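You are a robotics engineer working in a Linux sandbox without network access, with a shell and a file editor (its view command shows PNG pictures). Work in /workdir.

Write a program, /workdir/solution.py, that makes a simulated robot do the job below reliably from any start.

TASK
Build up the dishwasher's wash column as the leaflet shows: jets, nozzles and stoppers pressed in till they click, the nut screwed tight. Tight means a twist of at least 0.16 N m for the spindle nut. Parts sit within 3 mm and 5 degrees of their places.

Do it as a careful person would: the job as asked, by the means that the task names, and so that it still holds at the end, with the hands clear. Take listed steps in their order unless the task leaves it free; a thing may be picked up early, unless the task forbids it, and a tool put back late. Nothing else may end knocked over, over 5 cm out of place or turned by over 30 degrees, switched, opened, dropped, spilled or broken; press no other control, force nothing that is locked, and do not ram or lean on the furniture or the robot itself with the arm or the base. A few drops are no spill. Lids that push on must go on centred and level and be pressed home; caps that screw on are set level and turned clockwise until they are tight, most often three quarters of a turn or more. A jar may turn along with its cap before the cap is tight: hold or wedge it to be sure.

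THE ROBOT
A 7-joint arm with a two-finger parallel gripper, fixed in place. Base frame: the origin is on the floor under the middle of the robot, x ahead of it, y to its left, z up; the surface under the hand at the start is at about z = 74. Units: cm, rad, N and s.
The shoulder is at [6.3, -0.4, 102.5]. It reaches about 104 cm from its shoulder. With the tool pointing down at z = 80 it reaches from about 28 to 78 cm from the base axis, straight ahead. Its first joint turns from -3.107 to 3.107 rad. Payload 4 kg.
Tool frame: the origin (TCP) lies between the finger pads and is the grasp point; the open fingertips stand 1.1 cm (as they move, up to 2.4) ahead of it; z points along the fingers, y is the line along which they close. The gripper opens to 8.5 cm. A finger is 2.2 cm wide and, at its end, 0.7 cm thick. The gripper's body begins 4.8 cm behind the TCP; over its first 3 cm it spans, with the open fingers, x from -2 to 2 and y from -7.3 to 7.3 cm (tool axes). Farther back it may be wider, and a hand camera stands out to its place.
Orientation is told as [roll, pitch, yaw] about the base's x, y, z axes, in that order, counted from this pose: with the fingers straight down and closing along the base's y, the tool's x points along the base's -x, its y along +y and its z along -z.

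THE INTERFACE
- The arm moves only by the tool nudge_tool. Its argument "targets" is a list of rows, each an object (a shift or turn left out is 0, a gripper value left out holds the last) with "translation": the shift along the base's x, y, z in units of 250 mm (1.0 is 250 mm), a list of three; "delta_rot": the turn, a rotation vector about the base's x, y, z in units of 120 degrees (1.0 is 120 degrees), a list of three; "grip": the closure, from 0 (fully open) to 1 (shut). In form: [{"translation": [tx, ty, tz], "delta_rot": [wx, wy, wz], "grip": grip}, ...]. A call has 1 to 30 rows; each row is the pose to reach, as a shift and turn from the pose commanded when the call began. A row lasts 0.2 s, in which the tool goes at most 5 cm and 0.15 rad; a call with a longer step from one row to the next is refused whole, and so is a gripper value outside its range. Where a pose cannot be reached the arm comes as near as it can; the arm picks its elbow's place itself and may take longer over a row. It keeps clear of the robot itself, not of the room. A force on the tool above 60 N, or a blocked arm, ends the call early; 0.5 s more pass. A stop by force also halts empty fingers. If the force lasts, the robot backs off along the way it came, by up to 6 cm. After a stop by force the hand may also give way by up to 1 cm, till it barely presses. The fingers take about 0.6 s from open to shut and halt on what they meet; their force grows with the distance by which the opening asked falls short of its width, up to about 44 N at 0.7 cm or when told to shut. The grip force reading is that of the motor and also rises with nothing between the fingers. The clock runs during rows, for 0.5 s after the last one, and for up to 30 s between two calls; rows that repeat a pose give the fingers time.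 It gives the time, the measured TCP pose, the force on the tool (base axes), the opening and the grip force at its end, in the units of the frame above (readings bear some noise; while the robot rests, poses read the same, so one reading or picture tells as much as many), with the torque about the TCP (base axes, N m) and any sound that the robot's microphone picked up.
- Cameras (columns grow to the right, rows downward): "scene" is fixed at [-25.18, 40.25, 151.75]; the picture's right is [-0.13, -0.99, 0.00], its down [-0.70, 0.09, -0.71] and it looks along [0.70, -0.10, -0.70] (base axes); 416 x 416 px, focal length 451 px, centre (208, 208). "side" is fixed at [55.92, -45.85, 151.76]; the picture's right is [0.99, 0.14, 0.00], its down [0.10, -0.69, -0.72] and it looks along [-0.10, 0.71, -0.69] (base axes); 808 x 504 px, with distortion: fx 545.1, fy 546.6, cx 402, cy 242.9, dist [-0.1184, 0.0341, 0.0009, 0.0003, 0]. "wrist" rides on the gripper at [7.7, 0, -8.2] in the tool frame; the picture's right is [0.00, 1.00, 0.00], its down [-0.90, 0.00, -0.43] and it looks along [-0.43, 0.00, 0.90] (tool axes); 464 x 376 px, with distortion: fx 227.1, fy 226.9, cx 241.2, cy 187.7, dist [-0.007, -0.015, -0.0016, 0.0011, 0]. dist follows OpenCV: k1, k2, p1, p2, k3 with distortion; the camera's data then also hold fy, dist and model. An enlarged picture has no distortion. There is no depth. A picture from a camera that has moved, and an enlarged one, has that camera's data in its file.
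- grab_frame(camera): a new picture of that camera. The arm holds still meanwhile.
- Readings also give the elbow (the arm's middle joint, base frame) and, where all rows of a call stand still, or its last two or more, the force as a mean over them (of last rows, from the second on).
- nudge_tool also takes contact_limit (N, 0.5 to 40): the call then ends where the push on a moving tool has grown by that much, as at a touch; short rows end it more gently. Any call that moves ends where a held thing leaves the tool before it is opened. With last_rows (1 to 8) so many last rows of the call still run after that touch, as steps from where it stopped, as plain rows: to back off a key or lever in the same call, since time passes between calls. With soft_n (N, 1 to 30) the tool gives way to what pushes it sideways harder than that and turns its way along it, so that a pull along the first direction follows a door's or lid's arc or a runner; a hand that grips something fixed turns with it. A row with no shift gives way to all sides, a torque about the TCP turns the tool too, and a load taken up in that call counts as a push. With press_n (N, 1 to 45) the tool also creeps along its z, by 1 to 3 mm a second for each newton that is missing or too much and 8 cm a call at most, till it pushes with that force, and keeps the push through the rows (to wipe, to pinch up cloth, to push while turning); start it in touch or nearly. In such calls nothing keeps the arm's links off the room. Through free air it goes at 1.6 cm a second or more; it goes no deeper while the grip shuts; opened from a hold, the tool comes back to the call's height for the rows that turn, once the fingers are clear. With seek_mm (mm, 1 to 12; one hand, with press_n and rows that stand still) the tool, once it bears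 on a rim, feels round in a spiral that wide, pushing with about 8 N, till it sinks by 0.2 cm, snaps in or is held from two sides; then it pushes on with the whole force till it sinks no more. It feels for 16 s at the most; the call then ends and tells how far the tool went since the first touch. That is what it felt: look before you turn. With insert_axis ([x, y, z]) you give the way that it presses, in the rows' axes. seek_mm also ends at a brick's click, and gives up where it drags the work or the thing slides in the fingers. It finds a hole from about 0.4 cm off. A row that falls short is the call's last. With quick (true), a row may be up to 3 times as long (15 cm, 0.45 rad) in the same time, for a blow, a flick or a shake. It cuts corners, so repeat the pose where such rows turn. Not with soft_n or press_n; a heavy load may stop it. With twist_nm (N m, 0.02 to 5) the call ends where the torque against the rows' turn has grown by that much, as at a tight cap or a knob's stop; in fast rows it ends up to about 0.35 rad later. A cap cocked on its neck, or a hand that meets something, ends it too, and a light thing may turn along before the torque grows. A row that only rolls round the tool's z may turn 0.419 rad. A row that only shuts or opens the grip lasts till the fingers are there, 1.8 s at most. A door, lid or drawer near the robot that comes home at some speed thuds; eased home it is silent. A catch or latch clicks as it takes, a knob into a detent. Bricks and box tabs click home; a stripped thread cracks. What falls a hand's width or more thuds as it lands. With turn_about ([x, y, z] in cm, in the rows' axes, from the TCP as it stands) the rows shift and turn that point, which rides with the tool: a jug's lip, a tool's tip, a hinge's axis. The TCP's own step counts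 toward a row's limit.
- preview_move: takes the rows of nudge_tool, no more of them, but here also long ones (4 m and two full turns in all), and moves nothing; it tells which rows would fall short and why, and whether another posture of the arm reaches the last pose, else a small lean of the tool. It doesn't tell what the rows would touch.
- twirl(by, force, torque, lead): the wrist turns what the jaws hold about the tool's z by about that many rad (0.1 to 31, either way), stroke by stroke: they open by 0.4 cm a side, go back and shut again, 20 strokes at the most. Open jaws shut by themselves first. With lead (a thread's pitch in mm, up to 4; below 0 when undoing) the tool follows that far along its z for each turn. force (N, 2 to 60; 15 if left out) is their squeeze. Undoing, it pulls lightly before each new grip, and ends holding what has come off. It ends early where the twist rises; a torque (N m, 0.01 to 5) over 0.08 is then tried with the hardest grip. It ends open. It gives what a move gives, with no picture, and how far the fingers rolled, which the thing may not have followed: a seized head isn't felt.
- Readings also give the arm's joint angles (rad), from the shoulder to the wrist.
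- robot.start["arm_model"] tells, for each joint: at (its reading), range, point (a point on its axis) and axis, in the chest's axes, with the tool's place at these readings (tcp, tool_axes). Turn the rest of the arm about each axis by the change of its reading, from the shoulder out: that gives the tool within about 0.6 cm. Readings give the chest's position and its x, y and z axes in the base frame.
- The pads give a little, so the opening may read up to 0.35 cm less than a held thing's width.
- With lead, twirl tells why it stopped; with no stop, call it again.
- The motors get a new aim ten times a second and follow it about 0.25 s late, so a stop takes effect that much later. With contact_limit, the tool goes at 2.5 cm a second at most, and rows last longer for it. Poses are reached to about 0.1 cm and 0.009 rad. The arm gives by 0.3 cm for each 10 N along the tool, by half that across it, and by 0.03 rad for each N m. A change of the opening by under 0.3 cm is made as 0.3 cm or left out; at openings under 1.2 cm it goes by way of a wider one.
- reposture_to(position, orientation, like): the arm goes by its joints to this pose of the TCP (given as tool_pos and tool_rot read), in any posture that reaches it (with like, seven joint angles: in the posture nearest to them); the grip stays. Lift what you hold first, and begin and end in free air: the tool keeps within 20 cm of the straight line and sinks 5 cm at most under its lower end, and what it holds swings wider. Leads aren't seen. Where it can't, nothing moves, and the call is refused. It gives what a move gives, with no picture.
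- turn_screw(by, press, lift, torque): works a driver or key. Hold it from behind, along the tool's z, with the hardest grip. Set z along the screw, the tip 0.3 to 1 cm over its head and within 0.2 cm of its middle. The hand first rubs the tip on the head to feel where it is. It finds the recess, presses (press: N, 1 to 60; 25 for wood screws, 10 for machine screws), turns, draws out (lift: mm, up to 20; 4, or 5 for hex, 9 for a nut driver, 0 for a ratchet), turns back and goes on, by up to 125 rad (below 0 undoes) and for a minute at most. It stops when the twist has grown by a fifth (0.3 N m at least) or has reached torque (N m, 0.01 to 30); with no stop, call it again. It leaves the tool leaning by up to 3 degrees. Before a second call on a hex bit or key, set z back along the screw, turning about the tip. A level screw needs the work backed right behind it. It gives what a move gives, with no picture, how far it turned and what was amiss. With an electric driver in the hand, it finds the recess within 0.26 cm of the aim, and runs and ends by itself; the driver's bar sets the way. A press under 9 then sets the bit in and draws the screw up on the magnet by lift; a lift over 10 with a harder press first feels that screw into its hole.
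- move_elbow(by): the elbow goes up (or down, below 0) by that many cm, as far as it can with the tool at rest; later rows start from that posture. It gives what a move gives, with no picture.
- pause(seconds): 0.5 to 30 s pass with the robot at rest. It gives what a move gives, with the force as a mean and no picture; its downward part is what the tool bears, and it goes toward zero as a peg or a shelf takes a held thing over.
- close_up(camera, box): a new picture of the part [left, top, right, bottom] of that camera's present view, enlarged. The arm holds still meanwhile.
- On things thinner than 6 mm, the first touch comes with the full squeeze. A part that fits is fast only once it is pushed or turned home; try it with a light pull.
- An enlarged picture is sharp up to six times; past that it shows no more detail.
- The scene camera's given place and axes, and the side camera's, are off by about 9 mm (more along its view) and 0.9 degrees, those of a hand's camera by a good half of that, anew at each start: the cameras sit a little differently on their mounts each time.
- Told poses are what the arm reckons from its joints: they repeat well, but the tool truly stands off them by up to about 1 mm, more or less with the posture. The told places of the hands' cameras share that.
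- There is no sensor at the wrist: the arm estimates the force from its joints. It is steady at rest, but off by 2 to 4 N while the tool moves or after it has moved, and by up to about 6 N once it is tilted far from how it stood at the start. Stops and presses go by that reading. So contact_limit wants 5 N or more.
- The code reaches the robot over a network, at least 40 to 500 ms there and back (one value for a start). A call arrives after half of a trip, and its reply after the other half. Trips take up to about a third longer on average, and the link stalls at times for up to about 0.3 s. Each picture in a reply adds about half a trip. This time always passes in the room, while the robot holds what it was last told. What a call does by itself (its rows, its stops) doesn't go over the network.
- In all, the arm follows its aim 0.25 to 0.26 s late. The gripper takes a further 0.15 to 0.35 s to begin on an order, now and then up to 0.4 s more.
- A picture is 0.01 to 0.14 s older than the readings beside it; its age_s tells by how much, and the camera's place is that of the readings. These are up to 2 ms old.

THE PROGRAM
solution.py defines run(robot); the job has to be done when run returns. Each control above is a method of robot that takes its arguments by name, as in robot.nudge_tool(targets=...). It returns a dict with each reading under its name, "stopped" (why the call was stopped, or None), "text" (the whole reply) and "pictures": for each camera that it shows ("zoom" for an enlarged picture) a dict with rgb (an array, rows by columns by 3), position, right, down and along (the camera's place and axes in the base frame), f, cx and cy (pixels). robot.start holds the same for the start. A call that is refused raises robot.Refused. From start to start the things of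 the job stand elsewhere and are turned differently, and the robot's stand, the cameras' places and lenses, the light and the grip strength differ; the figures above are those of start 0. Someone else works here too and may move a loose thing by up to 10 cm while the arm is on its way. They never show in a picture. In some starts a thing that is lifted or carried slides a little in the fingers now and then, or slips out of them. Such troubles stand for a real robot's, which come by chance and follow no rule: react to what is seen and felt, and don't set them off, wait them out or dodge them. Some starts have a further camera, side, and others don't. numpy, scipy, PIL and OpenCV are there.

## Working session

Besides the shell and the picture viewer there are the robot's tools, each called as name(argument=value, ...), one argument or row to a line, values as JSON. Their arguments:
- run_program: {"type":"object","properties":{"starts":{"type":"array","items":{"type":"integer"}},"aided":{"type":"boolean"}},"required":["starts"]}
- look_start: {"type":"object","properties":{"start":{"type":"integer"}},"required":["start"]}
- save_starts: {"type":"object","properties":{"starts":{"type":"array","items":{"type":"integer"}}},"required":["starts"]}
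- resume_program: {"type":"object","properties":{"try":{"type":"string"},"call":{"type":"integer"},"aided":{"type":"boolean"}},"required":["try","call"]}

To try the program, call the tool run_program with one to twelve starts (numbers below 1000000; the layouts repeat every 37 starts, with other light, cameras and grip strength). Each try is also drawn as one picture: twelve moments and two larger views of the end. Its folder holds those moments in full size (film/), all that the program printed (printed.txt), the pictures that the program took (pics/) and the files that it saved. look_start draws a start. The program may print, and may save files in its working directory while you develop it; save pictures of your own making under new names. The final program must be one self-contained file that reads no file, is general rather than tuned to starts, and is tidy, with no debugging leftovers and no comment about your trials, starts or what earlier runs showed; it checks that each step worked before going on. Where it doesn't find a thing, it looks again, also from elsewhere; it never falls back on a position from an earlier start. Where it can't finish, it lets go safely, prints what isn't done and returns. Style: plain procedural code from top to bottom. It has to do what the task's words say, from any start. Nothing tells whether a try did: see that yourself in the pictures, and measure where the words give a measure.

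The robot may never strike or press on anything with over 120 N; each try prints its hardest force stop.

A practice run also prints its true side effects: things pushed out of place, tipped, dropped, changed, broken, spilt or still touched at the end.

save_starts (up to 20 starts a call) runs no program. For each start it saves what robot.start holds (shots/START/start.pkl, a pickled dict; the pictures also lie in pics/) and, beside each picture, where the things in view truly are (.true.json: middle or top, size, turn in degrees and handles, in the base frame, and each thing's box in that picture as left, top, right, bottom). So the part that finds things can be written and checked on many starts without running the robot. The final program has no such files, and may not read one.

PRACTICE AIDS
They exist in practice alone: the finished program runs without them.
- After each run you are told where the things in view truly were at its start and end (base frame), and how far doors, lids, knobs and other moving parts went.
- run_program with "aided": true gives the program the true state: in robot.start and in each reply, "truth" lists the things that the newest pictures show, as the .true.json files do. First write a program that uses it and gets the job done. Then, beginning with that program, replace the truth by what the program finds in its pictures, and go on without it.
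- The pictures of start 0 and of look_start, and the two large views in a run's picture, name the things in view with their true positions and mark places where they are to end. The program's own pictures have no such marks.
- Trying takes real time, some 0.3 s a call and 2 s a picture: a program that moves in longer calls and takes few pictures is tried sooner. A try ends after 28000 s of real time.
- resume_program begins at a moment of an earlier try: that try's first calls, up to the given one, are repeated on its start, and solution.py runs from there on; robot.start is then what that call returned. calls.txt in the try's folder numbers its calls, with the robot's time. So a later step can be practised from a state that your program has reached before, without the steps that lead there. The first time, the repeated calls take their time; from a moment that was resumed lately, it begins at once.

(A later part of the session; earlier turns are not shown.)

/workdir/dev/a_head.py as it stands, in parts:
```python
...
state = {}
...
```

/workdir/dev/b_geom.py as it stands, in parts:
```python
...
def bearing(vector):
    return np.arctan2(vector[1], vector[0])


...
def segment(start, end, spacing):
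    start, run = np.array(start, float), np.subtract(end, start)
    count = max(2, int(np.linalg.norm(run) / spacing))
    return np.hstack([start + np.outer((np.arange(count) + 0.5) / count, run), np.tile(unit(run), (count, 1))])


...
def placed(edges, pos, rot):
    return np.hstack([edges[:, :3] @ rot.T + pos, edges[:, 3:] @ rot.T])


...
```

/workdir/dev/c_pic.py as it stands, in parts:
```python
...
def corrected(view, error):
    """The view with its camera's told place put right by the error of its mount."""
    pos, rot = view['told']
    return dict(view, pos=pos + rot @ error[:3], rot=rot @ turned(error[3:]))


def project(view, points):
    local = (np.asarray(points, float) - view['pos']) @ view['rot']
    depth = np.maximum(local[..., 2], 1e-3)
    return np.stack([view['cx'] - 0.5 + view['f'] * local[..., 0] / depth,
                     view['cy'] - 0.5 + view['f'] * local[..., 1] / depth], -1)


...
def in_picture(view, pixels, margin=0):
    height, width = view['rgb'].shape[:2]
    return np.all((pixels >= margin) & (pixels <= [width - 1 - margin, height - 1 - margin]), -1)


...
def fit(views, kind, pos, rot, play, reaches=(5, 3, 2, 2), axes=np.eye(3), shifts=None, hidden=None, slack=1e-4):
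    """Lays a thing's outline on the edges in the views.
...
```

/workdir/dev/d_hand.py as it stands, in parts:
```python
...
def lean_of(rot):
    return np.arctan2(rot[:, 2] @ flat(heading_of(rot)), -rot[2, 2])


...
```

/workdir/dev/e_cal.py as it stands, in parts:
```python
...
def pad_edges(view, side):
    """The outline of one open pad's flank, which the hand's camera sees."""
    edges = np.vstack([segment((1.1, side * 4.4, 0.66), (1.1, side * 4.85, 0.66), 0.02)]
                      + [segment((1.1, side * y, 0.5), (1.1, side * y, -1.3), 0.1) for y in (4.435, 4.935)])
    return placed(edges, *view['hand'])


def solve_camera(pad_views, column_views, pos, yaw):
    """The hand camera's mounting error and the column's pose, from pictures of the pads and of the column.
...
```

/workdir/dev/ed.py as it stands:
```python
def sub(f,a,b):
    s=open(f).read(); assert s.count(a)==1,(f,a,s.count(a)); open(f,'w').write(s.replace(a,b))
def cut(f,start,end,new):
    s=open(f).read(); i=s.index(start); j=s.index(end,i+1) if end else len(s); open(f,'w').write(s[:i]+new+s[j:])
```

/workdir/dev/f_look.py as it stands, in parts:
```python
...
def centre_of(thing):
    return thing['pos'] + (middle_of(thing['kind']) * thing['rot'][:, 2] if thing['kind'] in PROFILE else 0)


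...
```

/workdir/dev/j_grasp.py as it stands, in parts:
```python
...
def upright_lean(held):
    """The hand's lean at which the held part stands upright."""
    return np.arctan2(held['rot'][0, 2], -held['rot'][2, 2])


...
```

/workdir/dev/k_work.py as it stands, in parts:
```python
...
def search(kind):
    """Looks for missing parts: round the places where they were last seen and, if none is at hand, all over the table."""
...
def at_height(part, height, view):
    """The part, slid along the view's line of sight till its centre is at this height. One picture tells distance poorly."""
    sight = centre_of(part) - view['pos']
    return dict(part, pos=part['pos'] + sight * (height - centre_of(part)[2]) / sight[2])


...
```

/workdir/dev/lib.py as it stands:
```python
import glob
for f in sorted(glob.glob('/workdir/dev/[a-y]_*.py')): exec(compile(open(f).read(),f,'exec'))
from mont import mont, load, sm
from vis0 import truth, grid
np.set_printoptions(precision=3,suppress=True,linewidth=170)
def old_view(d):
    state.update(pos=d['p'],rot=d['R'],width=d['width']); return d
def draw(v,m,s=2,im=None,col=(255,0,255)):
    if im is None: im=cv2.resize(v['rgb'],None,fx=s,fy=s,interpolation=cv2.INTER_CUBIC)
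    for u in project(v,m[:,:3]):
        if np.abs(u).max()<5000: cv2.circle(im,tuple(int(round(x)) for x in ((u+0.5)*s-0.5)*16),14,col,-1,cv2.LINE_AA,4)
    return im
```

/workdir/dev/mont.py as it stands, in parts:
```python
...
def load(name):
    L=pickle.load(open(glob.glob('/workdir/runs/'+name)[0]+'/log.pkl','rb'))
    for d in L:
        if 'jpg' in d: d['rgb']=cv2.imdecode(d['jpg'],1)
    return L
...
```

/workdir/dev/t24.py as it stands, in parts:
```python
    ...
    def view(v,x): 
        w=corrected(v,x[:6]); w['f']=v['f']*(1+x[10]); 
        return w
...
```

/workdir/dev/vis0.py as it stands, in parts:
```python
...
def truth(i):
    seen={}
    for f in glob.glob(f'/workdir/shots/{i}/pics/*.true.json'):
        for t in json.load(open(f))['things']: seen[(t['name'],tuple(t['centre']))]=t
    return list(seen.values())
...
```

```bash
cd /workdir/dev; cat t49.py; python3 t49.py '03[1-7]*'; cat d_hand.py
```

```text
import glob,re,sys,numpy as np
num=r'(-?[\d.]+)'
S={};N={}
for f in sorted(glob.glob('/workdir/runs/%s_*/out.txt'%sys.argv[1])):
    kind=None;first=None
    for l in open(f):
        m=re.search(r'MOUNT (.*)',l)
        if m: kind=m.group(1)
        m=re.search(r'   seat \[.*lean (\S+) head (\S+) short',l)
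        if m: lean,head=map(float,m.groups()); first=last=None; n=0
        m=re.search(r'\.feel_in 7 p \[%s, %s, %s\]'%(num,num,num),l)
        if m and first is None: first=np.array(m.groups(),float)
        m=re.search(r'seek .*\[%s, %s, %s\]'%(num,num,num),l)
        if m: last=np.array(m.groups(),float); n+=1
        m=re.search(r'fed h (\S+)',l)
        if m and kind not in('jet','nozzle','stopper'):
            N.setdefault(kind,[]).append((first is not None,float(m.group(1))))
            if first is not None and last is not None:
                a=np.arctan2(first[1],first[0]-6)+np.radians(head); d=last-first
                S.setdefault(kind,[]).append((d[0]*np.cos(a)+d[1]*np.sin(a),-d[0]*np.sin(a)+d[1]*np.cos(a),(d[0]*(first[0]-6)+d[1]*first[1])/np.hypot(first[0]-6,first[1])))
for k in N:
    s=np.array(S.get(k,[[0,0,0]])); print(k,'stops %d/%d'%(sum(a for a,_ in N[k]),len(N[k])),'seeks',len(s),'ahead,aside,radial',np.round(np.mean(s,0),2),np.round(np.std(s,0),2), [h for a,h in N[k] if a] if k=='cup' else '')
bung stops 22/49 seeks 16 ahead,aside,radial [-0.18  0.02 -0.05] [0.17 0.11 0.19] 
cup stops 28/97 seeks 22 ahead,aside,radial [-0.23 -0.02 -0.16] [0.12 0.11 0.15] [0.22, 0.24, 0.31, 0.11, 0.25, 0.27, 0.11, 0.16, 0.48, 1.21, 0.18, 0.19, 0.23, 0.31, 0.25, 0.99, 0.17, 0.25, 0.12, 0.22, 0.2, 0.35, 1.78, 1.79, 0.23, 0.13, 1.73, 0.3]
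ring stops 72/86 seeks 46 ahead,aside,radial [-0.14 -0.   -0.14] [0.07 0.07 0.07] 
wash arm stops 30/46 seeks 29 ahead,aside,radial [-0.1   0.01 -0.06] [0.16 0.08 0.09] 
bush stops 41/41 seeks 38 ahead,aside,radial [-0.12 -0.01 -0.12] [0.05 0.06 0.05] 
rinse arm stops 41/41 seeks 22 ahead,aside,radial [-0.06 -0.04 -0.08] [0.09 0.11 0.1 ] 
nut stops 40/40 seeks 3 ahead,aside,radial [-0.13  0.04 -0.12] [0.03 0.04 0.03] 


# ---------------------------------------------------------------- the hand

SHOULDER = np.array([6.0, 0.0, 102.5])
UPPER_ARM, FOREARM, WRIST_TO_TOOL = 42.1, 31.4, 31.0
CAMERA = np.array([7.69, 0.0, -8.2])
FULL_WIDTH, PAD_HALF_WIDTH = 8.5, 1.1
FINGER_BOXES = 7


def tip_reach(width):
    """How far the fingertips stand ahead of the tool point at this opening."""
    return np.interp(width, [0, 1.7, 3.0, 4.3, 6.0, 7.3, 8.5], [2.4, 2.39, 2.32, 2.19, 1.88, 1.55, 1.1])


def hand_boxes(width, link_gap=-1.6):
    """The hand as boxes in the tool frame: pads, fingers, links and palm, then wrist, camera and plug."""
    tip, half = tip_reach(width), width / 2
    boxes = []
    for x, inner, outer, back, front in ((1.1, half, half + 0.75, tip - 3.75, tip), (0.8, half + 0.7, half + 1.45, tip - 3.75, tip - 0.9),
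                                         (1.95, max(half + link_gap, 0.1), 6.3 + half / 4, -7.8, tip - 3.6)):
        boxes += [([-x, inner, back], [x, outer, front]), ([-x, -outer, back], [x, -inner, front])]
    boxes += [([-2.0, -4.0, -8.0], [2.0, 4.0, -4.8]), ([-4.0, -4.0, -12.0], [4.0, 4.0, -7.8]), ([-4.7, -4.7, -36.0], [4.7, 4.7, -12.0]),
              ([4.0, -1.4, -11.2], [10.1, 1.4, -7.5]), ([4.0, -4.6, -16.0], [7.6, 4.6, -11.2]), ([-6.4, -1.6, -13.0], [-4.0, 1.6, -8.4])]
    return np.array(boxes)


def attitude(heading, lean=0.0):
    return turned((heading + np.pi) * UP) @ turned([0, lean, 0]) @ np.diag([-1.0, 1.0, -1.0])


def heading_of(rot):
    return bearing(rot[:, 1]) + np.pi / 2


def lean_of(rot):
    return np.arctan2(rot[:, 2] @ flat(heading_of(rot)), -rot[2, 2])


def azimuth(pos):
    return bearing(pos - SHOULDER)


def polar(radius, angle, z):
    return np.r_[SHOULDER[:2], z] + radius * flat(angle)


def posture(pos, rot):
    """The joint angles for a tool pose with the elbow up, or None beyond the arm's reach."""
    wrist = pos - WRIST_TO_TOOL * rot[:, 2] - SHOULDER
    span = np.linalg.norm(wrist)
    if not UPPER_ARM - FOREARM < span < UPPER_ARM + FOREARM:
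        return None
    elbow = np.arccos((span ** 2 - UPPER_ARM ** 2 - FOREARM ** 2) / (2 * UPPER_ARM * FOREARM))
    shoulder = np.arccos(wrist[2] / span) - np.arctan2(FOREARM * np.sin(elbow), UPPER_ARM + FOREARM * np.cos(elbow))
    turn = bearing(wrist)
    forearm = np.sin(shoulder + elbow) * flat(turn) + np.cos(shoulder + elbow) * UP
    level, hinge = flat(turn + np.pi / 2), unit(np.cross(forearm, rot[:, 2]) + 1e-9)
    return np.array([turn, shoulder, 0.0, elbow, np.arctan2(np.cross(hinge, level) @ forearm, hinge @ level),
                     np.arccos(forearm @ rot[:, 2]), np.arctan2(hinge @ rot[:, 0], -hinge @ rot[:, 1])])


def strain(pos, rot):
    """How near a pose takes the arm to its limits: 0 is easy, and from 1 on it is out of reach.

    The wrist must stay bent wherever the arm puts its elbow, or else it may flip over.
    """
    joints = posture(pos, rot)
    if joints is None:
        return 9.0
    elbow, twist, bend, roll = np.abs(joints[3:])
    least = (np.arccos(unit(pos - WRIST_TO_TOOL * rot[:, 2] - SHOULDER) @ rot[:, 2])
             - np.arctan2(UPPER_ARM * np.sin(elbow), FOREARM + UPPER_ARM * np.cos(elbow)))
    return max(0, (0.8 - elbow) / 0.45, (elbow - 2.1) / 0.35, (twist - 1.6) / 0.6, (0.7 - least) / 0.4, (bend - 1.6) / 0.35, (roll - 2.2) / 0.65)


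def act(name, **arguments):
    try:
        reply = getattr(state['robot'], name)(**arguments)
    except state['robot'].Refused as refusal:
        raise Setback(f'{name} was refused: {refusal}') from refusal
    take_readings(reply)
    return reply


def take_readings(reply):
    """Notes a reply. The tool's place is read with a small offset from where the hand's camera is told to be."""
    if 'tool_pos' in reply:
        state['pos'], state['width'] = reply['tool_pos'] + np.median(state['offsets'], 0), reply['width']
        state['rot'] = Rotation.from_euler('xyz', reply['tool_rot']).as_matrix() @ np.diag([-1.0, 1.0, -1.0])
        state['aim'], state['reply'] = (state['pos'], state['rot']), reply
    state['heard'] += str(reply.get('heard', ''))


def steps_between(start, end, step, twist):
    """Poses on the straight way from one pose to another, at most step cm and twist rad apart."""
    way, turn = end[0] - start[0], turn_between(start[1], end[1])
    count = int(max(np.linalg.norm(way) / step, np.linalg.norm(turn) / twist)) + 1
    return [(start[0] + share * way, turned(share * turn) @ start[1]) for share in np.arange(1, count + 1) / count]


def follow(path, width=None, **options):
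    """Takes the tool through the poses of the path. Returns the last reply."""
    while path:
        pos, rot = state['aim']
        path, rows = steps_between(state['aim'], path[0], 4.9, 0.147) + path[1:], []
        for to_pos, to_rot in path[:30]:
            turn = turn_between(rot, to_rot)
            if np.linalg.norm(turn) > 2.8:
                break
            rows.append({'translation': ((to_pos - pos) / 25).tolist(), 'delta_rot': (turn / np.radians(120)).tolist()})
            if width is not None:
                rows[-1]['grip'] = float(np.clip(1 - width / FULL_WIDTH, 0, 1))
        reply = act('nudge_tool', targets=rows, **options)
        (pos, rot), path = path[len(rows) - 1], path[len(rows):]
        miss, twist = np.linalg.norm(pos - state['pos']), np.linalg.norm(turn_between(rot, state['rot']))
        if reply['stopped'] or miss > 0.6 or twist > 0.2:
            break
        if miss < 0.13 and twist < 0.013:
            state['aim'] = (pos, rot)
    return reply


def move(pos, rot=None, width=None, step=4.0, **options):
    """Goes straight to a pose, in rows of up to step cm."""
    return follow(steps_between(state['aim'], (pos, state['aim'][1] if rot is None else rot), step, 0.125), width, **options)


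def shift(offset, step=4.0, **options):
    return move(state['aim'][0] + offset, None, step=step, **options)


def settle(pos, rot):
    """Goes to a pose and trims what the arm misses of it."""
    move(pos, rot)
    for _ in range(3):
        miss = pos - state['pos']
        if np.abs(miss).max() < 0.055 and np.linalg.norm(turn_between(rot, state['rot'])) < 0.011:
            break
        if np.abs(miss).max() < 0.1 and np.linalg.norm(turn_between(rot, state['aim'][1])) < 0.1:
            follow([(state['aim'][0] + np.clip(miss, -0.04, 0.04), rot)] * 3)
        else:
            move(pos, rot)
    return np.linalg.norm(pos - state['pos']) < 0.2


def set_width(width):
    return follow([state['aim']], width)


def picture_of(point, span):
    """An enlarged picture from the hand's camera, about span cm wide at the point."""
    lens = state['lens']
    view = corrected(dict(lens, told=(state['pos'] + state['rot'] @ CAMERA, state['rot'] @ lens['rot'])), state['camera error'])
    size = np.array(lens['size'], float)
    half = size / 2 * np.clip(span * lens['f'] / ((point - view['pos']) @ view['rot'][:, 2]) / size[0], 1 / 6, 0.95)
    middle = np.clip(project(view, point), half, size - half)
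    picture = act('close_up', camera='wrist', box=np.r_[middle - half, middle + half].tolist())['pictures']['zoom']
    pos, rot = told_pose(picture)
    state['rot'] = rot @ lens['rot'].T
    state['pos'] = pos - state['rot'] @ CAMERA
    state['offsets'].append(state['pos'] - state['reply']['tool_pos'])
    return corrected(dict(picture, told=(pos, rot), hand=(state['pos'], state['rot']), width=state['width'],
                          smooth=cv2.GaussianBlur(picture['rgb'].astype(np.float32), (0, 0), 1.0)), state['camera error'])


def note_lens(picture):
    """Notes how the camera is turned on the hand, and what it sees."""
    state['lens'] = dict(rot=state['rot'].T @ told_pose(picture)[1], f=picture['f'], cx=picture['cx'], cy=picture['cy'], size=picture['rgb'].shape[1::-1])
```

```bash
cd /workdir/runs; grep -h " cal " 037*/out.txt 036*/out.txt 035*/out.txt | cut -c1-120; sed -n 1,60p 037_start111/out.txt | cut -c1-200; ls 037_start111
```

```text
   85  76 cal True [ 0.13 -0.31 -0.15  0.01 -0.01  0.  ] [47.84 27.39 76.97]
   88  77 cal True [ 0.05 -0.06 -0.04 -0.01  0.   -0.  ] [47.19 18.91 77.  ]
   97  78 cal True [-0.54  0.12 -0.45 -0.   -0.    0.01] [52.51 29.45 76.95]
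   91  74 cal True [ 0.04  0.03 -0.38 -0.01  0.   -0.01] [42.19 37.52 77.01]
   89  78 cal True [ 0.43  0.08  1.    0.   -0.    0.01] [53.73 29.59 76.98]
  103  75 cal True [ 0.07 -0.27 -0.86 -0.   -0.01 -0.  ] [50.78 37.07 77.01]
  106  77 cal True [-0.27 -0.07 -0.66  0.   -0.01 -0.  ] [51.02 30.28 76.95]
   97  74 cal True [-0.5  -0.33  0.02  0.01  0.    0.  ] [42.66 30.95 77.01]
  103  76 cal True [-0.21 -0.19 -0.17 -0.01 -0.    0.01] [40.91 28.86 77.02]
   79  75 cal True [ 0.04 -0.04 -0.19 -0.    0.01  0.01] [53.26 28.18 76.97]
   85  77 cal True [-0.08  0.17  0.26  0.    0.   -0.  ] [49.25 38.3  76.98]
   81  74 cal True [-0.53  0.15  1.   -0.    0.    0.  ] [41.69 31.29 77.01]
    6   4       joints reposture_to None [-0.157, 0.461, 0.063, 1.023, -0.024, 1.662, -1.552] [55.12, -9.41, 111.99] lean 0 from 0.57
   80  72    .calibrate 5 p [38.62, 27.48, 79.38] F [-0.6, -1.7, 0.2] w 0.00 29.10 stop stopped in row 22: the force on the tool changed b 
   83  74    .calibrate 5 p [38.62, 27.47, 79.38] F [-0.9, -1.1, 1.6] w 0.00 31.10 stop stopped in row 6: the force on the tool changed by 
   85  76 cal True [ 0.13 -0.31 -0.15  0.01 -0.01  0.  ] [47.84 27.39 76.97]
  115  89   identify jet [19.24 35.19 75.07] share 0.88 [19.2  35.44 75.35] [ 0.46 -0.89 -0.  ] #40
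  119  93   identify jet [12.84 46.59 75.07] share 0.95 [12.74 46.64 74.88] [ 0.82  0.58 -0.  ] #42
  122  97   identify jet [18.64 52.39 75.07] share 0.82 [18.5  52.58 74.91] [ 0.83 -0.56  0.01] #44
  126 101   identify jet [27.64 44.39 75.07] share 0.93 [27.64 44.51 75.82] [0.01 0.   1.  ] #46
  129 105   identify stopper [36.44 48.99 75.07] share 0.99 [36.42 49.08 75.54] [ 0.   -0.01  1.  ] #48
  133 109   identify stopper [38.44 55.19 75.07] share 0.97 [38.22 55.12 75.67] [0.01 0.   1.  ] #50
  139 113   identify bung [73.04 19.19 76.97] share 0.88 [72.85 19.08 76.22] [ 0.02 -0.01  1.  ] #52
  146 117   identify ring [25.44 33.19 74.67] share 0.93 [25.51 33.22 74.92] [-0.  0.  1.] #54
  151 121   identify ring [55.44  9.59 74.67] share 0.90 [55.49  9.62 74.93] [0. 0. 1.] #56
  158 125   identify bush [31.64 37.19 75.07] share 0.84 [31.75 37.16 75.3 ] [-0.    0.01  1.  ] #58
  165 129   identify nozzle [67.84 -3.01 75.07] share 0.89 [68.02 -2.78 74.84] [-0.49 -0.87 -0.01] #60
  169 133   identify nozzle [63.24 -0.21 75.07] share 0.94 [63.44 -0.07 75.22] [-0.6 -0.8 -0. ] #62
  173 137   identify nozzle [66.64 12.59 75.07] share 0.97 [66.5  12.73 75.79] [ 0.01 -0.    1.  ] #64
  178 142   identify nozzle [73.04 -0.61 75.07] share 0.93 [73.14 -0.88 74.7 ] [-0.53  0.85 -0.01] #66
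  182 146   identify cup [68.84 25.99 75.97] share 0.78 [68.76 26.17 76.21] [-0. -0.  1.] #68
  188 150   identify cup [43.24 50.79 75.97] share 0.76 [43.05 50.9  76.15] [-0. -0.  1.] #70
  195 155   identify nut [59.44 14.79 75.02] share 0.74 [59.43 14.87 75.13] [ 0.   -0.01  1.  ] #72
  195 155 MOUNT bung
  195 155   > search
  195 155   plan bung seat [72.85 19.08 76.2 ] tilt 1 lean -10 -10 head -121 w 2.60 4.00 cost 0.47 0.07 short 0.06 
  200 157     fit refit_loose bung share 0.68 d [0.02 0.1  0.03] turn [-0. -1. -1.] #74
  207 163     held d [-0.1   0.    0.11] y -0.01 0 [0.23, 0.27] #75
  208 164    taken w 2.45 held [0.08 0.   2.49] lean -9 [0.65, 0.23, 0.27] #75
  208 164   seat [ 0.  -4.7  0. ] lean -9 head 43 short 0.02
  218 169     held d [0.19 0.   0.17] y 0.06 -0 [0.37, 0.51] #76
  218 169 !! SETBACK in feel_in the bung has slid in the fingers [45.4  31.65 83.02] w 2.45 [0.529, 0.813, -0.377, 1.436, 0.41, 1.11, 0.387] #77
  218 169   > regain
  220 170   seat [ 0.  -4.7  0. ] lean -9 head 53 short 0.00
  226 174     held d [-0.1   0.    0.16] y 0.01 -0 [0.25, 0.24] #77
  234 180    .feel_in 7 p [45.26, 31.53, 79.87] F [0.2, -0.9, 0.5] w 2.45 38.60 stop stopped in row 4: the force on the tool changed by 
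  234 180    fed h 0.23 sag 0.00 
  237 184     fit sits bung share 0.90 d [-0.04 -0.1   0.1 ] turn [0. 0. 0.] #78
  237 184     fit sits bung share 0.90 d [-0.04 -0.1   0.1 ] turn [ 0.  0. -0.] #78
  237 184     fit sits bung share 0.26 d [-0.05 -0.04 -0.19] turn [0. 1. 0.] #78
  237 184     fit sits bung share 0.90 d [-0.04 -0.08 -0.87] turn [0. 0. 0.] #78
  237 184    sits True
  237 184 MOUNT cup
  237 184   > search
  237 184   plan cup seat [43.05 50.9  76.08] tilt 0 lean 0 -0 head -39 w 4.30 5.70 cost 0.11 0.03 short 0.15 
  243 187     fit refit_loose cup share 0.56 d [0.05 0.02 0.16] turn [ 0. -0.  0.] #80
  248 192     held d [ 0.13  0.   -0.17] y 0.01 0 [0.53, 0.51] #81
  250 193    taken w 4.20 held [-0.05  0.    4.25] lean -0 [0.52, 0.53, 0.51] #81
  250 193   seat [-6.2  1.2 -2.2] lean -0 head 19 short 0.15
  254 197     held d [ 0.01  0.   -0.01] y 0.01 0 [0.51, 0.51] #82
  258 200    fed h 0.19 sag 0.00 
  261 204     fit sits cup share 0.51 d [-0.   -0.01 -0.13] turn [ 1. -1. -0.] #83
  261 204     fit sits cup share 0.54 d [0.07 0.11 0.03] turn [ 2. -2.  0.] #83
  261 204     fit sits cup share 0.29 d [ 0.05 -0.06 -0.56] turn [ 1. -2.  0.] #83
  261 204     fit sits cup share 0.36 d [ 0.1   0.12 -0.58] turn [ 0. -1. -0.] #83
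  261 204    sits True
  261 204 MOUNT cup
  261 204   > search
  261 204   plan cup seat [68.76 26.17 76.08] tilt 0 lean 0 0 head 127 w 4.30 5.70 cost 0.16 0.12 short 0.16 
  267 207     fit refit_loose cup share 0.59 d [-0.03  0.05  0.19] turn [ 0. -0.  0.] #85
  272 212     held d [ 0.12  0.   -0.18] y 0.01 -0 [0.5, 0.53] #86
  274 213    taken w 4.20 held [0.01 0.   4.23] lean -0 [0.54, 0.5, 0.53] #86
calls.txt
film
film.png
log.pkl
out.txt
pics
printed.txt
solution.py
```

```bash
cd /workdir/dev; cat > t50.py <<'E'
import glob,pickle,numpy as np,re
np.set_printoptions(precision=4,suppress=True,linewidth=170)
E={}
for f in sorted(glob.glob('/workdir/runs/0[23]*_*/log.pkl')):
    try:
        L=pickle.load(open(f,'rb'))
        S=[d for d in L if d.get('tag')=='state'][-1]['state']
        if np.any(S['camera error']): E[re.search(r'start(\d+)',f).group(1)]=np.r_[S['camera error'],S['column']['pos'][2], np.median(S['offsets'],0)]
    except Exception as e: pass
A=np.array(list(E.values())); print(len(A)); print(A.mean(0)); print(A.std(0)); print(A.std(0)/np.sqrt(len(A)))
E
time python3 t50.py
```

```text
57
[-0.0718 -0.0588 -0.1631  0.0002 -0.0001  0.0015 76.992   0.0026  0.0112  0.0006]
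[0.3422 0.2974 0.5912 0.0052 0.0056 0.0049 0.0336 0.0544 0.0475 0.0137]
[0.0453 0.0394 0.0783 0.0007 0.0007 0.0007 0.0044 0.0072 0.0063 0.0018]
real	0m2.106s
user	0m1.040s
sys	0m0.369s
```

```bash
cd /workdir/dev; sed -n 1,25p vis0.py; ls ../shots | tr '\n' ' '; ls ../shots/3 ../shots/3/pics; python3 -c "
import json;d=json.load(open('/workdir/shots/3/pics/000_scene.true.json'));print(str(d)[:900])"
```

```text
import numpy as np, cv2, json, glob, re
from scipy.spatial.transform import Rotation as Rot
from scipy.optimize import least_squares
from mont import mont, load
def axes(v): return np.stack([v['right'],v['down'],v['along']],1)
def fixed(v,d):
    M=axes(v); u,_,w=np.linalg.svd(M); M=u@w
    M2=M@Rot.from_rotvec(d[3:]).as_matrix()
    return dict(v,position=v['position']+M@d[:3],right=M2[:,0],down=M2[:,1],along=M2[:,2])
def project(v,P):
    Q=(np.asarray(P,float)-v['position'])@axes(v)
    x,y=Q[...,0]/Q[...,2],Q[...,1]/Q[...,2]
    if 'dist' in v:
        k1,k2,p1,p2,k3=v['dist']; r=np.minimum(x*x+y*y,2.5); s=1+k1*r+k2*r*r+k3*r**3
        x,y=x*s+2*p1*x*y+p2*(r+2*x*x),y*s+p1*(r+2*y*y)+2*p2*x*y
    return np.stack([v['cx']+v['f']*x-0.5,v['cy']+v.get('fy',v['f'])*y-0.5],-1)
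def sample(img,uv):
    uv=uv.astype(np.float32)
    return cv2.remap(img,uv[...,0],uv[...,1],cv2.INTER_LINEAR)
def ortho(v,c,yaw,half,ppc):
    a=np.arange(-half[0],half[0],1/ppc); b=np.arange(-half[1],half[1],1/ppc)
    A,B=np.meshgrid(a,-b)
    P=np.array(c)+A[...,None]*[np.cos(yaw),np.sin(yaw),0]+B[...,None]*[-np.sin(yaw),np.cos(yaw),0]
    return sample(v['rgb'],project(v,P))
def truth(i):
0 1 10 11 12 13 14 15 16 17 18 19 2 3 4 5 6 7 8 9 ../shots/3:
pics
start.pkl

../shots/3/pics:
000_scene.json
000_scene.png
000_scene.true.json
000_side.json
000_side.png
000_side.true.json
000_wrist.json
000_wrist.png
000_wrist.true.json
{'time_s': 0.0, 'things': [{'name': 'wash column', 'centre': [52.5, 29.3, 81.1], 'size': [20.0, 14.0, 14.3], 'yaw': -42.0, 'tilt': 0, 'foot_top_z': [74.0, 88.3], 'box': [153, 140, 243, 225]}, {'name': 'filter cup', 'centre': [44.7, 47.3, 76.1], 'size': [4.3, 4.3, 3.4], 'yaw': 165.0, 'tilt': 0, 'foot_top_z': [74.4, 77.8], 'box': [179, 112, 196, 132]}, {'name': 'filter cup', 'centre': [76.9, 26.5, 76.1], 'size': [4.3, 4.3, 3.4], 'yaw': 152.0, 'tilt': 0, 'foot_top_z': [74.4, 77.8], 'box': [283, 198, 303, 220]}, {'name': 'drain bung', 'centre': [77.2, 16.6, 76.2], 'size': [2.6, 2.6, 3.6], 'yaw': 139.0, 'tilt': 0, 'foot_top_z': [74.4, 78.0], 'box': [281, 235, 293, 251]}, {'name': 'slip ring', 'centre': [33.2, 30.2, 74.8], 'size': [3.2, 3.0, 0.8], 'yaw': 3.0, 'tilt': 0, 'foot_top_z': [74.4, 75.2], 'box': [119, 159, 132, 171]}, {'name': 'slip ring', 'centre': [64.5, 8.2, 74.8], 'size': [3.2, 3.
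```

```bash
cd /workdir/dev; sed -n 25,40p vis0.py; cat > t51.py <<'E'
from lib import *
import pickle,re,json,sys
R={};C=[]
for f in sorted(glob.glob('/workdir/runs/03[1-7]_*/log.pkl')):
    s=int(re.search(r'start(\d+)',f).group(1))
    T={}
    for cam in ('scene','side','wrist'):
        try:
            for t in json.load(open('/workdir/shots/%d/pics/000_%s.true.json'%(s%37,cam)))['things']: T[tuple(t['centre'])]=t
        except Exception: pass
    L=pickle.load(open(f,'rb'))
    S=[d for d in L if d.get('tag')=='state'][-1]['state']
    col=[t for t in T.values() if t['name']=='wash column']
    if col and 'column' in S: C.append(S['column']['pos'][:2]-col[0]['centre'][:2])
    for a,b in zip(L,L[1:]):
        if a.get('tag')=='sight_held' and b.get('tag')=='sight_held' and a['held']['kind']==b['held']['kind'] and a['p'][2]<79 and b['p'][2]>80:
            h=b['held']; k=h['kind']
            if k not in('cup','ring','bush','bung'): continue
            c=a['p']+a['R']@centre_of(h)
            t=min(T.values(),key=lambda t:np.linalg.norm(c-t['centre']))
            d=np.array(t['centre'])-c
            if np.linalg.norm(d)<0.6: R.setdefault(k,[]).append(np.r_[d@a['R'],d,np.degrees(upright_lean(h)-lean_of(a['R']))])
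for k in R: A=np.array(R[k]); print(k,len(A),A.mean(0),A.std(0))
print(np.mean(C,0),np.std(C,0))
E
python3 t51.py
```

```text
def truth(i):
    seen={}
    for f in glob.glob(f'/workdir/shots/{i}/pics/*.true.json'):
        for t in json.load(open(f))['things']: seen[(t['name'],tuple(t['centre']))]=t
    return list(seen.values())
def grid(im,ppc,step=1):
    im=im.copy(); h,w=im.shape[:2]
    for k in range(-40,41):
        for j in range(-40,41):
            x=int(w/2+k*ppc*step); y=int(h/2+j*ppc*step)
            if 0<=x<w and 0<=y<h: cv2.circle(im,(x,y),1 if k%5 or j%5 else 3,(255,0,0),-1)
    return im
def circle(c,r,n=40,ax=None):
    a=(np.arange(n)+0.5)*2*np.pi/n
    e1,e2=(np.array([1.,0,0]),np.array([0,1.,0])) if ax is None else ax
    u=np.cos(a)[:,None]*e1+np.sin(a)[:,None]*e2; t=-np.sin(a)[:,None]*e1+np.cos(a)[:,None]*e2
cup 92 [ 0.088 -0.002  0.012  0.012  0.021 -0.011  0.613] [0.081 0.082 0.035 0.104 0.098 0.034 0.601]
ring 85 [ 0.081 -0.     0.029  0.031  0.021 -0.029 -0.007] [0.084 0.073 0.034 0.101 0.086 0.034 0.132]
bush 40 [ 0.087 -0.012  0.004 -0.007  0.031 -0.003 -0.018] [0.092 0.074 0.036 0.121 0.077 0.035 0.117]
bung 4 [ 0.107  0.003 -0.022 -0.105  0.023 -0.005  0.76 ] [0.148 0.051 0.082 0.134 0.108 0.044 1.142]
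[-0.003  0.027] [0.07  0.068]
```

```bash
cd /workdir/dev; cat mont.py; nproc; cat > t52.py <<'E'
from lib import *
import pickle,re,json,sys
from multiprocessing import Pool
def mk(z,x):
    def pad_edges(view, side):
        edges = np.vstack([segment((x, side * 4.4, z), (x, side * 4.85, z), 0.02)]
                          + [segment((x, side * y, z-0.16), (x, side * y, -1.3), 0.1) for y in (4.435, 4.935)])
        return placed(edges, *view['hand'])
    return pad_edges
def dec(d):
    d=dict(d); d['rgb']=cv2.imdecode(d['jpg'],1); d['smooth']=cv2.GaussianBlur(d['rgb'].astype(np.float32),(0,0),1.0); return d
def job(f):
    cv2.setNumThreads(1)
    s=int(re.search(r'start(\d+)',f).group(1)); T=truth(s%37)
    L=pickle.load(open(f,'rb'))
    S=[d for d in L if d.get('tag')=='state'][-1]['state']
    if 'column' not in S: return []
    col=S['column']
    cal=[dec(d) for d in L if d.get('tag')=='calibrate']
    if len(cal)!=8: return []
    n0=cal[0]['n']
    sv=[dec(d) for d in L[:n0] if d.get('tag')=='survey']
    cv=[v for v in sv if in_picture(v,project(v,col['pos']))]+[cal[i] for i in (0,3,4,5)]
    pv=[(cal[1],-1),(cal[2],1),(cal[6],-1),(cal[7],1)]
    out=[]
    for vi,(z,x) in enumerate(VAR):
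        globals()['pad_edges']=mk(z,x); state['camera error']=np.zeros(6)
        found,share=solve_camera(pv,cv,col['pos'],bearing(col['rot'][:,0]))
        out.append((vi,'cal',np.r_[found[:6],share]))
        for a,b in zip(L,L[1:]):
            if a.get('tag')=='sight_held' and b.get('tag')=='sight_held' and a['held']['kind']==b['held']['kind'] and a['p'][2]<79 and b['p'][2]>80:
                h=a['held']; k=h['kind']
                if k not in('cup','ring','bush'): continue
                v=corrected(dec(a),found[:6])
                pos,rot,sh=fit([v],k,a['p']+a['R']@h['pos'],a['R']@h['rot'],[0.3,0.05,0.3,0.002,0.002,0.002],(7,5,3,2,2),a['R'])
                seen=dict(kind=k,pos=pos,rot=rot); c=centre_of(seen)
                t=min(T,key=lambda t:np.linalg.norm(c-t['centre']))
                if np.linalg.norm(c-t['centre'])<0.6 and sh>0.4:
                    c2=centre_of(at_height(seen,t['centre'][2],v))
                    out.append((vi,k,np.r_[(t['centre']-c)@a['R'],(t['centre']-c2)@a['R']]))
    return out
VAR=eval(sys.argv[1])
fs={re.search(r'start(\d+)',f).group(1):f for f in sorted(glob.glob('/workdir/runs/03[1-7]_*/log.pkl'))}
with Pool(4) as p: res=sum(p.map(job,list(fs.values())),[])
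for vi,v in enumerate(VAR):
    print(v)
    for k in ('cal','cup','ring','bush'):
        A=np.array([r[2] for r in res if r[0]==vi and r[1]==k]); print('  ',k,len(A),A.mean(0),A.std(0))
E
time python3 t52.py "[(0.66,1.1),(0.8,1.1),(0.66,1.2)]"
```

```text
import sys,pickle,cv2,numpy as np,glob
def mont(ims,cols,out='/workdir/m.png',labels=None,scale=1):
    ims=[cv2.resize(i,None,fx=scale,fy=scale,interpolation=cv2.INTER_AREA if scale<1 else cv2.INTER_CUBIC) if scale!=1 else i for i in ims]
    h=max(i.shape[0] for i in ims); w=max(i.shape[1] for i in ims)
    rows=(len(ims)+cols-1)//cols
    M=np.zeros((h*rows,w*cols,3),np.uint8)
    for k,i in enumerate(ims):
        if i.ndim==2: i=np.dstack([i]*3)
        i=np.ascontiguousarray(i).copy()
        if labels: cv2.putText(i,str(labels[k]),(3,14),0,0.5,(0,0,0),3); cv2.putText(i,str(labels[k]),(3,14),0,0.5,(255,255,0),1)
        M[k//cols*h:k//cols*h+i.shape[0],k%cols*w:k%cols*w+i.shape[1]]=i
    cv2.imwrite(out,M[:,:,::-1])
def load(name):
    L=pickle.load(open(glob.glob('/workdir/runs/'+name)[0]+'/log.pkl','rb'))
    for d in L:
        if 'jpg' in d: d['rgb']=cv2.imdecode(d['jpg'],1)
    return L
def sm(v):
    v['smooth']=cv2.GaussianBlur(v['rgb'].astype(np.float32),(0,0),1.0); return v
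if __name__=='__main__':
    L=load(sys.argv[1])
    a=sys.argv[2]
    idx=eval(a) if a[0] in '[r' and a[:4] in ('rang',) or a[0]=='[' else [i for i,d in enumerate(L) if any(x in d['tag'] for x in a.split(','))]
    cols=int(sys.argv[3]) if len(sys.argv)>3 else 4
    sc=float(sys.argv[4]) if len(sys.argv)>4 else 1
    mont([L[i]['rgb'] for i in idx],cols,sys.argv[5] if len(sys.argv)>5 else '/workdir/m.png',[f"{i} {L[i]['tag']}" for i in idx],sc)
2
(0.66, 1.1)
   cal 41 [-0.071 -0.09  -0.2   -0.001  0.     0.002  0.965] [0.36  0.28  0.564 0.005 0.005 0.005 0.012]
   cup 77 [-0.024 -0.007  0.13   0.071 -0.008 -0.   ] [0.097 0.087 0.064 0.083 0.088 0.009]
   ring 75 [-0.034 -0.001  0.179  0.104 -0.002 -0.   ] [0.077 0.073 0.046 0.086 0.074 0.003]
   bush 37 [-0.016 -0.011  0.137  0.092 -0.012  0.001] [0.087 0.075 0.032 0.089 0.075 0.008]
(0.8, 1.1)
   cal 41 [-0.071 -0.09  -0.2   -0.001  0.     0.002  0.965] [0.36  0.28  0.564 0.005 0.005 0.005 0.012]
   cup 77 [-0.024 -0.007  0.13   0.071 -0.008 -0.   ] [0.097 0.087 0.064 0.083 0.088 0.009]
   ring 75 [-0.034 -0.001  0.179  0.104 -0.002 -0.   ] [0.077 0.073 0.046 0.086 0.074 0.003]
   bush 37 [-0.016 -0.011  0.137  0.092 -0.012  0.001] [0.087 0.075 0.032 0.089 0.075 0.008]
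(0.66, 1.2)
   cal 41 [-0.071 -0.09  -0.2   -0.001  0.     0.002  0.965] [0.36  0.28  0.564 0.005 0.005 0.005 0.012]
   cup 77 [-0.024 -0.007  0.13   0.071 -0.008 -0.   ] [0.097 0.087 0.064 0.083 0.088 0.009]
   ring 75 [-0.034 -0.001  0.179  0.104 -0.002 -0.   ] [0.077 0.073 0.046 0.086 0.074 0.003]
   bush 37 [-0.016 -0.011  0.137  0.092 -0.012  0.001] [0.087 0.075 0.032 0.089 0.075 0.008]
real	2m7.930s
user	3m55.193s
sys	0m0.930s
```

```bash
cd /workdir/dev; sed -i "s/globals()\['pad_edges'\]=mk(z,x)/solve_camera.__globals__['pad_edges']=mk(z,x)/; s/Pool(4)/Pool(2)/" t52.py; time python3 t52.py "[(0.8,1.1),(0.66,1.2),(0.8,1.0)]"
```

```text
(0.8, 1.1)
   cal 41 [-0.07  -0.154 -0.077 -0.001  0.     0.002  0.962] [0.359 0.281 0.564 0.005 0.005 0.005 0.012]
   cup 73 [ 0.049 -0.003 -0.057  0.008 -0.002 -0.001] [0.123 0.083 0.082 0.092 0.083 0.012]
   ring 76 [-0.036 -0.001  0.045 -0.001 -0.001 -0.   ] [0.077 0.072 0.046 0.086 0.072 0.002]
   bush 37 [-0.017 -0.011  0.003 -0.014 -0.011  0.   ] [0.087 0.075 0.033 0.087 0.074 0.001]
(0.66, 1.2)
   cal 41 [-0.072 -0.22  -0.224 -0.005  0.     0.002  0.958] [0.355 0.28  0.56  0.005 0.005 0.005 0.016]
   cup 70 [ 0.077 -0.001 -0.037  0.049 -0.001 -0.001] [0.148 0.082 0.115 0.091 0.082 0.011]
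   ring 76 [-0.133  0.     0.184  0.011 -0.001 -0.   ] [0.074 0.074 0.044 0.086 0.075 0.002]
   bush 37 [-0.11  -0.01   0.135 -0.002 -0.011  0.   ] [0.086 0.073 0.033 0.09  0.074 0.003]
(0.8, 1.0)
   cal 41 [-0.077 -0.029 -0.062  0.002  0.     0.002  0.956] [0.372 0.284 0.577 0.005 0.005 0.005 0.013]
   cup 76 [ 0.041 -0.007  0.024  0.059 -0.008 -0.001] [0.097 0.087 0.076 0.081 0.087 0.009]
   ring 75 [ 0.056  0.002  0.049  0.094  0.002 -0.001] [0.083 0.077 0.06  0.086 0.077 0.003]
   bush 37 [ 0.071 -0.007  0.014  0.082 -0.008  0.001] [0.097 0.082 0.05  0.086 0.081 0.007]
real	1m57.700s
user	3m46.294s
sys	0m0.911s
```

```bash
cd /workdir/dev; python3 - <<'E'
from ed import *
sub('e_cal.py',"segment((1.1, side * 4.4, 0.66), (1.1, side * 4.85, 0.66), 0.02)","segment((1.1, side * 4.4, 0.82), (1.1, side * 4.85, 0.82), 0.02)")
sub('e_cal.py',"segment((1.1, side * y, 0.5), (1.1, side * y, -1.3), 0.1)","segment((1.1, side * y, 0.65), (1.1, side * y, -1.3), 0.1)")
E
cd ../runs; grep -h "SETBACK" 03[1-7]*/out.txt | sed 's/.*SETBACK in //; s/ \[.*//; s/row [0-9]*/row/' | cut -c1-90 | sort | uniq -c | sort -rn | head -40; grep -B3 -A2 "left the\|leaves\|slipped" 03[1-7]*/out.txt | grep -v "held d" | cut -c1-210 | head -90
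```

```text
     54 take the nozzle has moved
     36 take the jet has moved
     30 travel the arm fell short
     27 sight_hole the wash arm has turned
      9 travel stopped in row: the held thing left the tool; the commanded pose is now the measure
      7 touch_down a finger met something
      6 take the jet is not where it was
      5 take the cup is not where it was
      4 slide_in the nozzle has slid in the fingers
      3 touch_down stopped in row: the force on the tool changed by as much as was asked; the comm
      3 feel_in the wash arm has slid in the fingers
      3 feel_in the rinse arm has slid in the fingers
      3 feel_in the cup has slid in the fingers
      3 feel_in the bung has slid in the fingers
      2 take the bung is not where it was
      2 slide_in the jet has slid in the fingers
      1 take the nozzle is not where it was
      1 take the fingers missed the jet
      1 take the bush is not where it was
      1 take the bung has moved
      1 take stopped in row: the held thing left the tool; the commanded pose is now the measured 
031_start18/out.txt-  252 171    taken w 2.48 held [-0.09  0.    2.38] lean 11 [0.64, 0.64] #75
031_start18/out.txt-  252 171   seat [ 0.  -4.7  0. ] lean 11 head -43 short 0.15
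031_start18/out.txt:  254 173    .feel_in  p [67.49, 29.32, 86.91] F [-2.1, 0.9, 0.8] w 0.00 23.40 stop stopped in row 4: the held thing left the tool; th 
031_start18/out.txt:  254 173 !! SETBACK in travel stopped in row 4: the held thing left the tool; the commanded pose is now the measured one [67.59 29.31 86.87] w 0.00 [0.606, 0.93, 0.305, 0.998, -0.192, 1.079
031_start18/out.txt-  254 173   > regain
031_start18/out.txt-  255 174   > search
--
032_start74/out.txt- 1275 859    taken w 3.08 held [-0.06  0.    2.33] lean -0 [0.85, 0.89, 0.89] #200
032_start74/out.txt- 1275 859   seat [0. 0. 9.] lean -0 head -2 short 0.00
032_start74/out.txt: 1277 861    .feel_in  p [32.47, 32.84, 86.05] F [1.2, 1.7, 0.4] w 0.00 27.40 stop stopped in row 4: the held thing left the tool; th 
032_start74/out.txt: 1277 861 !! SETBACK in travel stopped in row 4: the held thing left the tool; the commanded pose is now the measured one [32.41 32.83 86.05] w 0.00 [0.873, 0.501, -0.024, 1.864, 0.017, 0.77
032_start74/out.txt- 1277 861   > regain
032_start74/out.txt- 1278 862   > search
--
033_start75/out.txt-  495 311    taken w 1.96 held [-0.    0.    2.54] lean 0 [0.86, 0.9, 0.92] #107
033_start75/out.txt-  495 311   seat [14.4  0.   0. ] lean 0 head 1 short 0.00
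033_start75/out.txt:  498 313    .slide_in  p [45.02, 33.84, 88.82] F [1.2, 1.1, 0.7] w 0.00 28.30 stop stopped in row 8: the held thing left the tool; th thud
033_start75/out.txt:  498 313 !! SETBACK in travel stopped in row 8: the held thing left the tool; the commanded pose is now the measured one [44.99 33.9  88.83] w 0.00 [0.578, 0.649, -0.222, 1.489, 0.155, 1.01
033_start75/out.txt-  498 313   > regain
033_start75/out.txt-  499 314   > search
--
033_start75/out.txt- 1034 630    taken w 2.28 held [7.02 0.   1.24] lean -0 [0.54, 0.53, 0.53] #161
033_start75/out.txt- 1034 630   seat [0.  0.  8.2] lean -0 head -61 short 0.00
033_start75/out.txt: 1037 632    .feel_in  p [62.5, 11.28, 88.67] F [-0.4, -1.5, -0.2] w 0.00 28.50 stop stopped in row 7: the held thing left the tool; th 
033_start75/out.txt: 1037 632 !! SETBACK in travel stopped in row 7: the held thing left the tool; the commanded pose is now the measured one [62.48 11.34 88.69] w 0.00 [0.314, 0.766, 0.227, 1.251, -0.169, 1.14
033_start75/out.txt- 1037 632   > regain
033_start75/out.txt- 1038 633   > search
--
033_start90/out.txt-  404 300    taken w 2.08 held [-0.03  0.    2.56] lean -0 [0.53, 0.49, 0.44] #106
033_start90/out.txt-  404 300   seat [-14.4   0.    0. ] lean -0 head -4 short 0.00
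033_start90/out.txt:  407 302    .slide_in  p [36.98, 49.6, 85.63] F [-1.0, 0.5, 1.0] w 0.00 25.20 stop stopped in row 6: the held thing left the tool; th 
033_start90/out.txt:  407 302 !! SETBACK in travel stopped in row 6: the held thing left the tool; the commanded pose is now the measured one [36.93 49.6  85.63] w 0.00 [0.984, 0.819, -0.047, 1.241, 0.035, 1.08
033_start90/out.txt-  407 302   > regain
033_start90/out.txt-  408 303   > search
--
033_start90/out.txt-  905 642    taken w 2.38 held [0.03 0.   2.56] lean 0 [0.93, 0.93, 0.93] #166
033_start90/out.txt-  905 642   seat [0.  0.  5.4] lean 0 head 1 short 0.00
033_start90/out.txt:  906 644    .feel_in  p [33.74, 47.53, 82.41] F [-1.4, 1.2, 0.4] w 0.00 25.40 stop stopped in row 1: the held thing left the tool; th 
033_start90/out.txt:  906 644 !! SETBACK in travel stopped in row 1: the held thing left the tool; the commanded pose is now the measured one [33.69 47.53 82.41] w 0.00 [0.99, 0.791, -0.084, 1.424, 0.07, 0.927,
033_start90/out.txt-  906 644   > regain
033_start90/out.txt-  908 645   > search
--
033_start91/out.txt-  356 279    taken w 2.00 held [-0.06  0.    2.56] lean -0 [0.88, 0.88, 0.88] #101
033_start91/out.txt-  356 279   seat [14.4  0.   0. ] lean -0 head -4 short 0.00
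033_start91/out.txt:  357 281    .slide_in  p [22.97, 57.21, 82.93] F [0.7, 0.4, 0.1] w 0.00 26.30 stop stopped in row 1: the held thing left the tool; th 
033_start91/out.txt:  357 281 !! SETBACK in travel stopped in row 1: the held thing left the tool; the commanded pose is now the measured one [22.93 57.16 82.93] w 0.00 [1.248, 0.878, -0.068, 1.213, 0.063, 1.05
033_start91/out.txt-  357 281   > regain
033_start91/out.txt-  359 282   > search
--
033_start91/out.txt-  568 436    rise 0.06
033_start91/out.txt-  573 441    taken w 2.20 held [-0.04 -0.25  1.66] lean 135 [0.87, 0.91, 0.91] #129
033_start91/out.txt-  573 441   > park
033_start91/out.txt:  577 443 !! SETBACK in travel stopped in row 14: the held thing left the tool; the commanded pose is now the measured one [24.37 55.65 82.6 ] w 0.00 [1.248, 0.86, 0.003, 1.258, -0.007, 1.02
033_start91/out.txt-  577 443   > regain
033_start91/out.txt-  578 444   > search
--
037_start111/out.txt-  740 539   plan rinse arm seat [78.05 14.66 76.45] tilt 2 lean 10 12 head 27 w 2.30 3.70 cost 0.62 0.08 short 0 
037_start111/out.txt-  745 543     fit refit_loose rinse arm share 0.86 d [ 0.02 -0.01 -0.01] turn [-0.  0.  0.] #145
037_start111/out.txt:  752 549    .take  p [78.06, 14.68, 80.98] F [-1.6, -0.4, -1.9] w 0.00 31.10 stop stopped in row 3: the held thing left the tool; th 
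037_start111/out.txt:  752 549 !! SETBACK in take stopped in row 3: the held thing left the tool; the commanded pose is now the measured one [78.13 14.69 80.98] w 0.00 [0.204, 1.154, 0.134, 0.677, -0.222, 1.171
037_start111/out.txt-  752 549   > regain
037_start111/out.txt-  753 550   > search
--
037_start118/out.txt-  862 530    rise 0.03
037_start118/out.txt-  865 533    taken w 1.60 held [0.91 0.   1.68] lean -105 [0.93, 0.96, 0.96] #144
037_start118/out.txt-  865 533   > park
037_start118/out.txt:  868 535 !! SETBACK in travel stopped in row 5: the held thing left the tool; the commanded pose is now the measured one [31.32 61.6  83.06] w 0.00 [1.096, 1.073, 0.096, 0.806, -0.347, 1.3
037_start118/out.txt-  868 535   > regain
037_start118/out.txt-  869 536   > search
```

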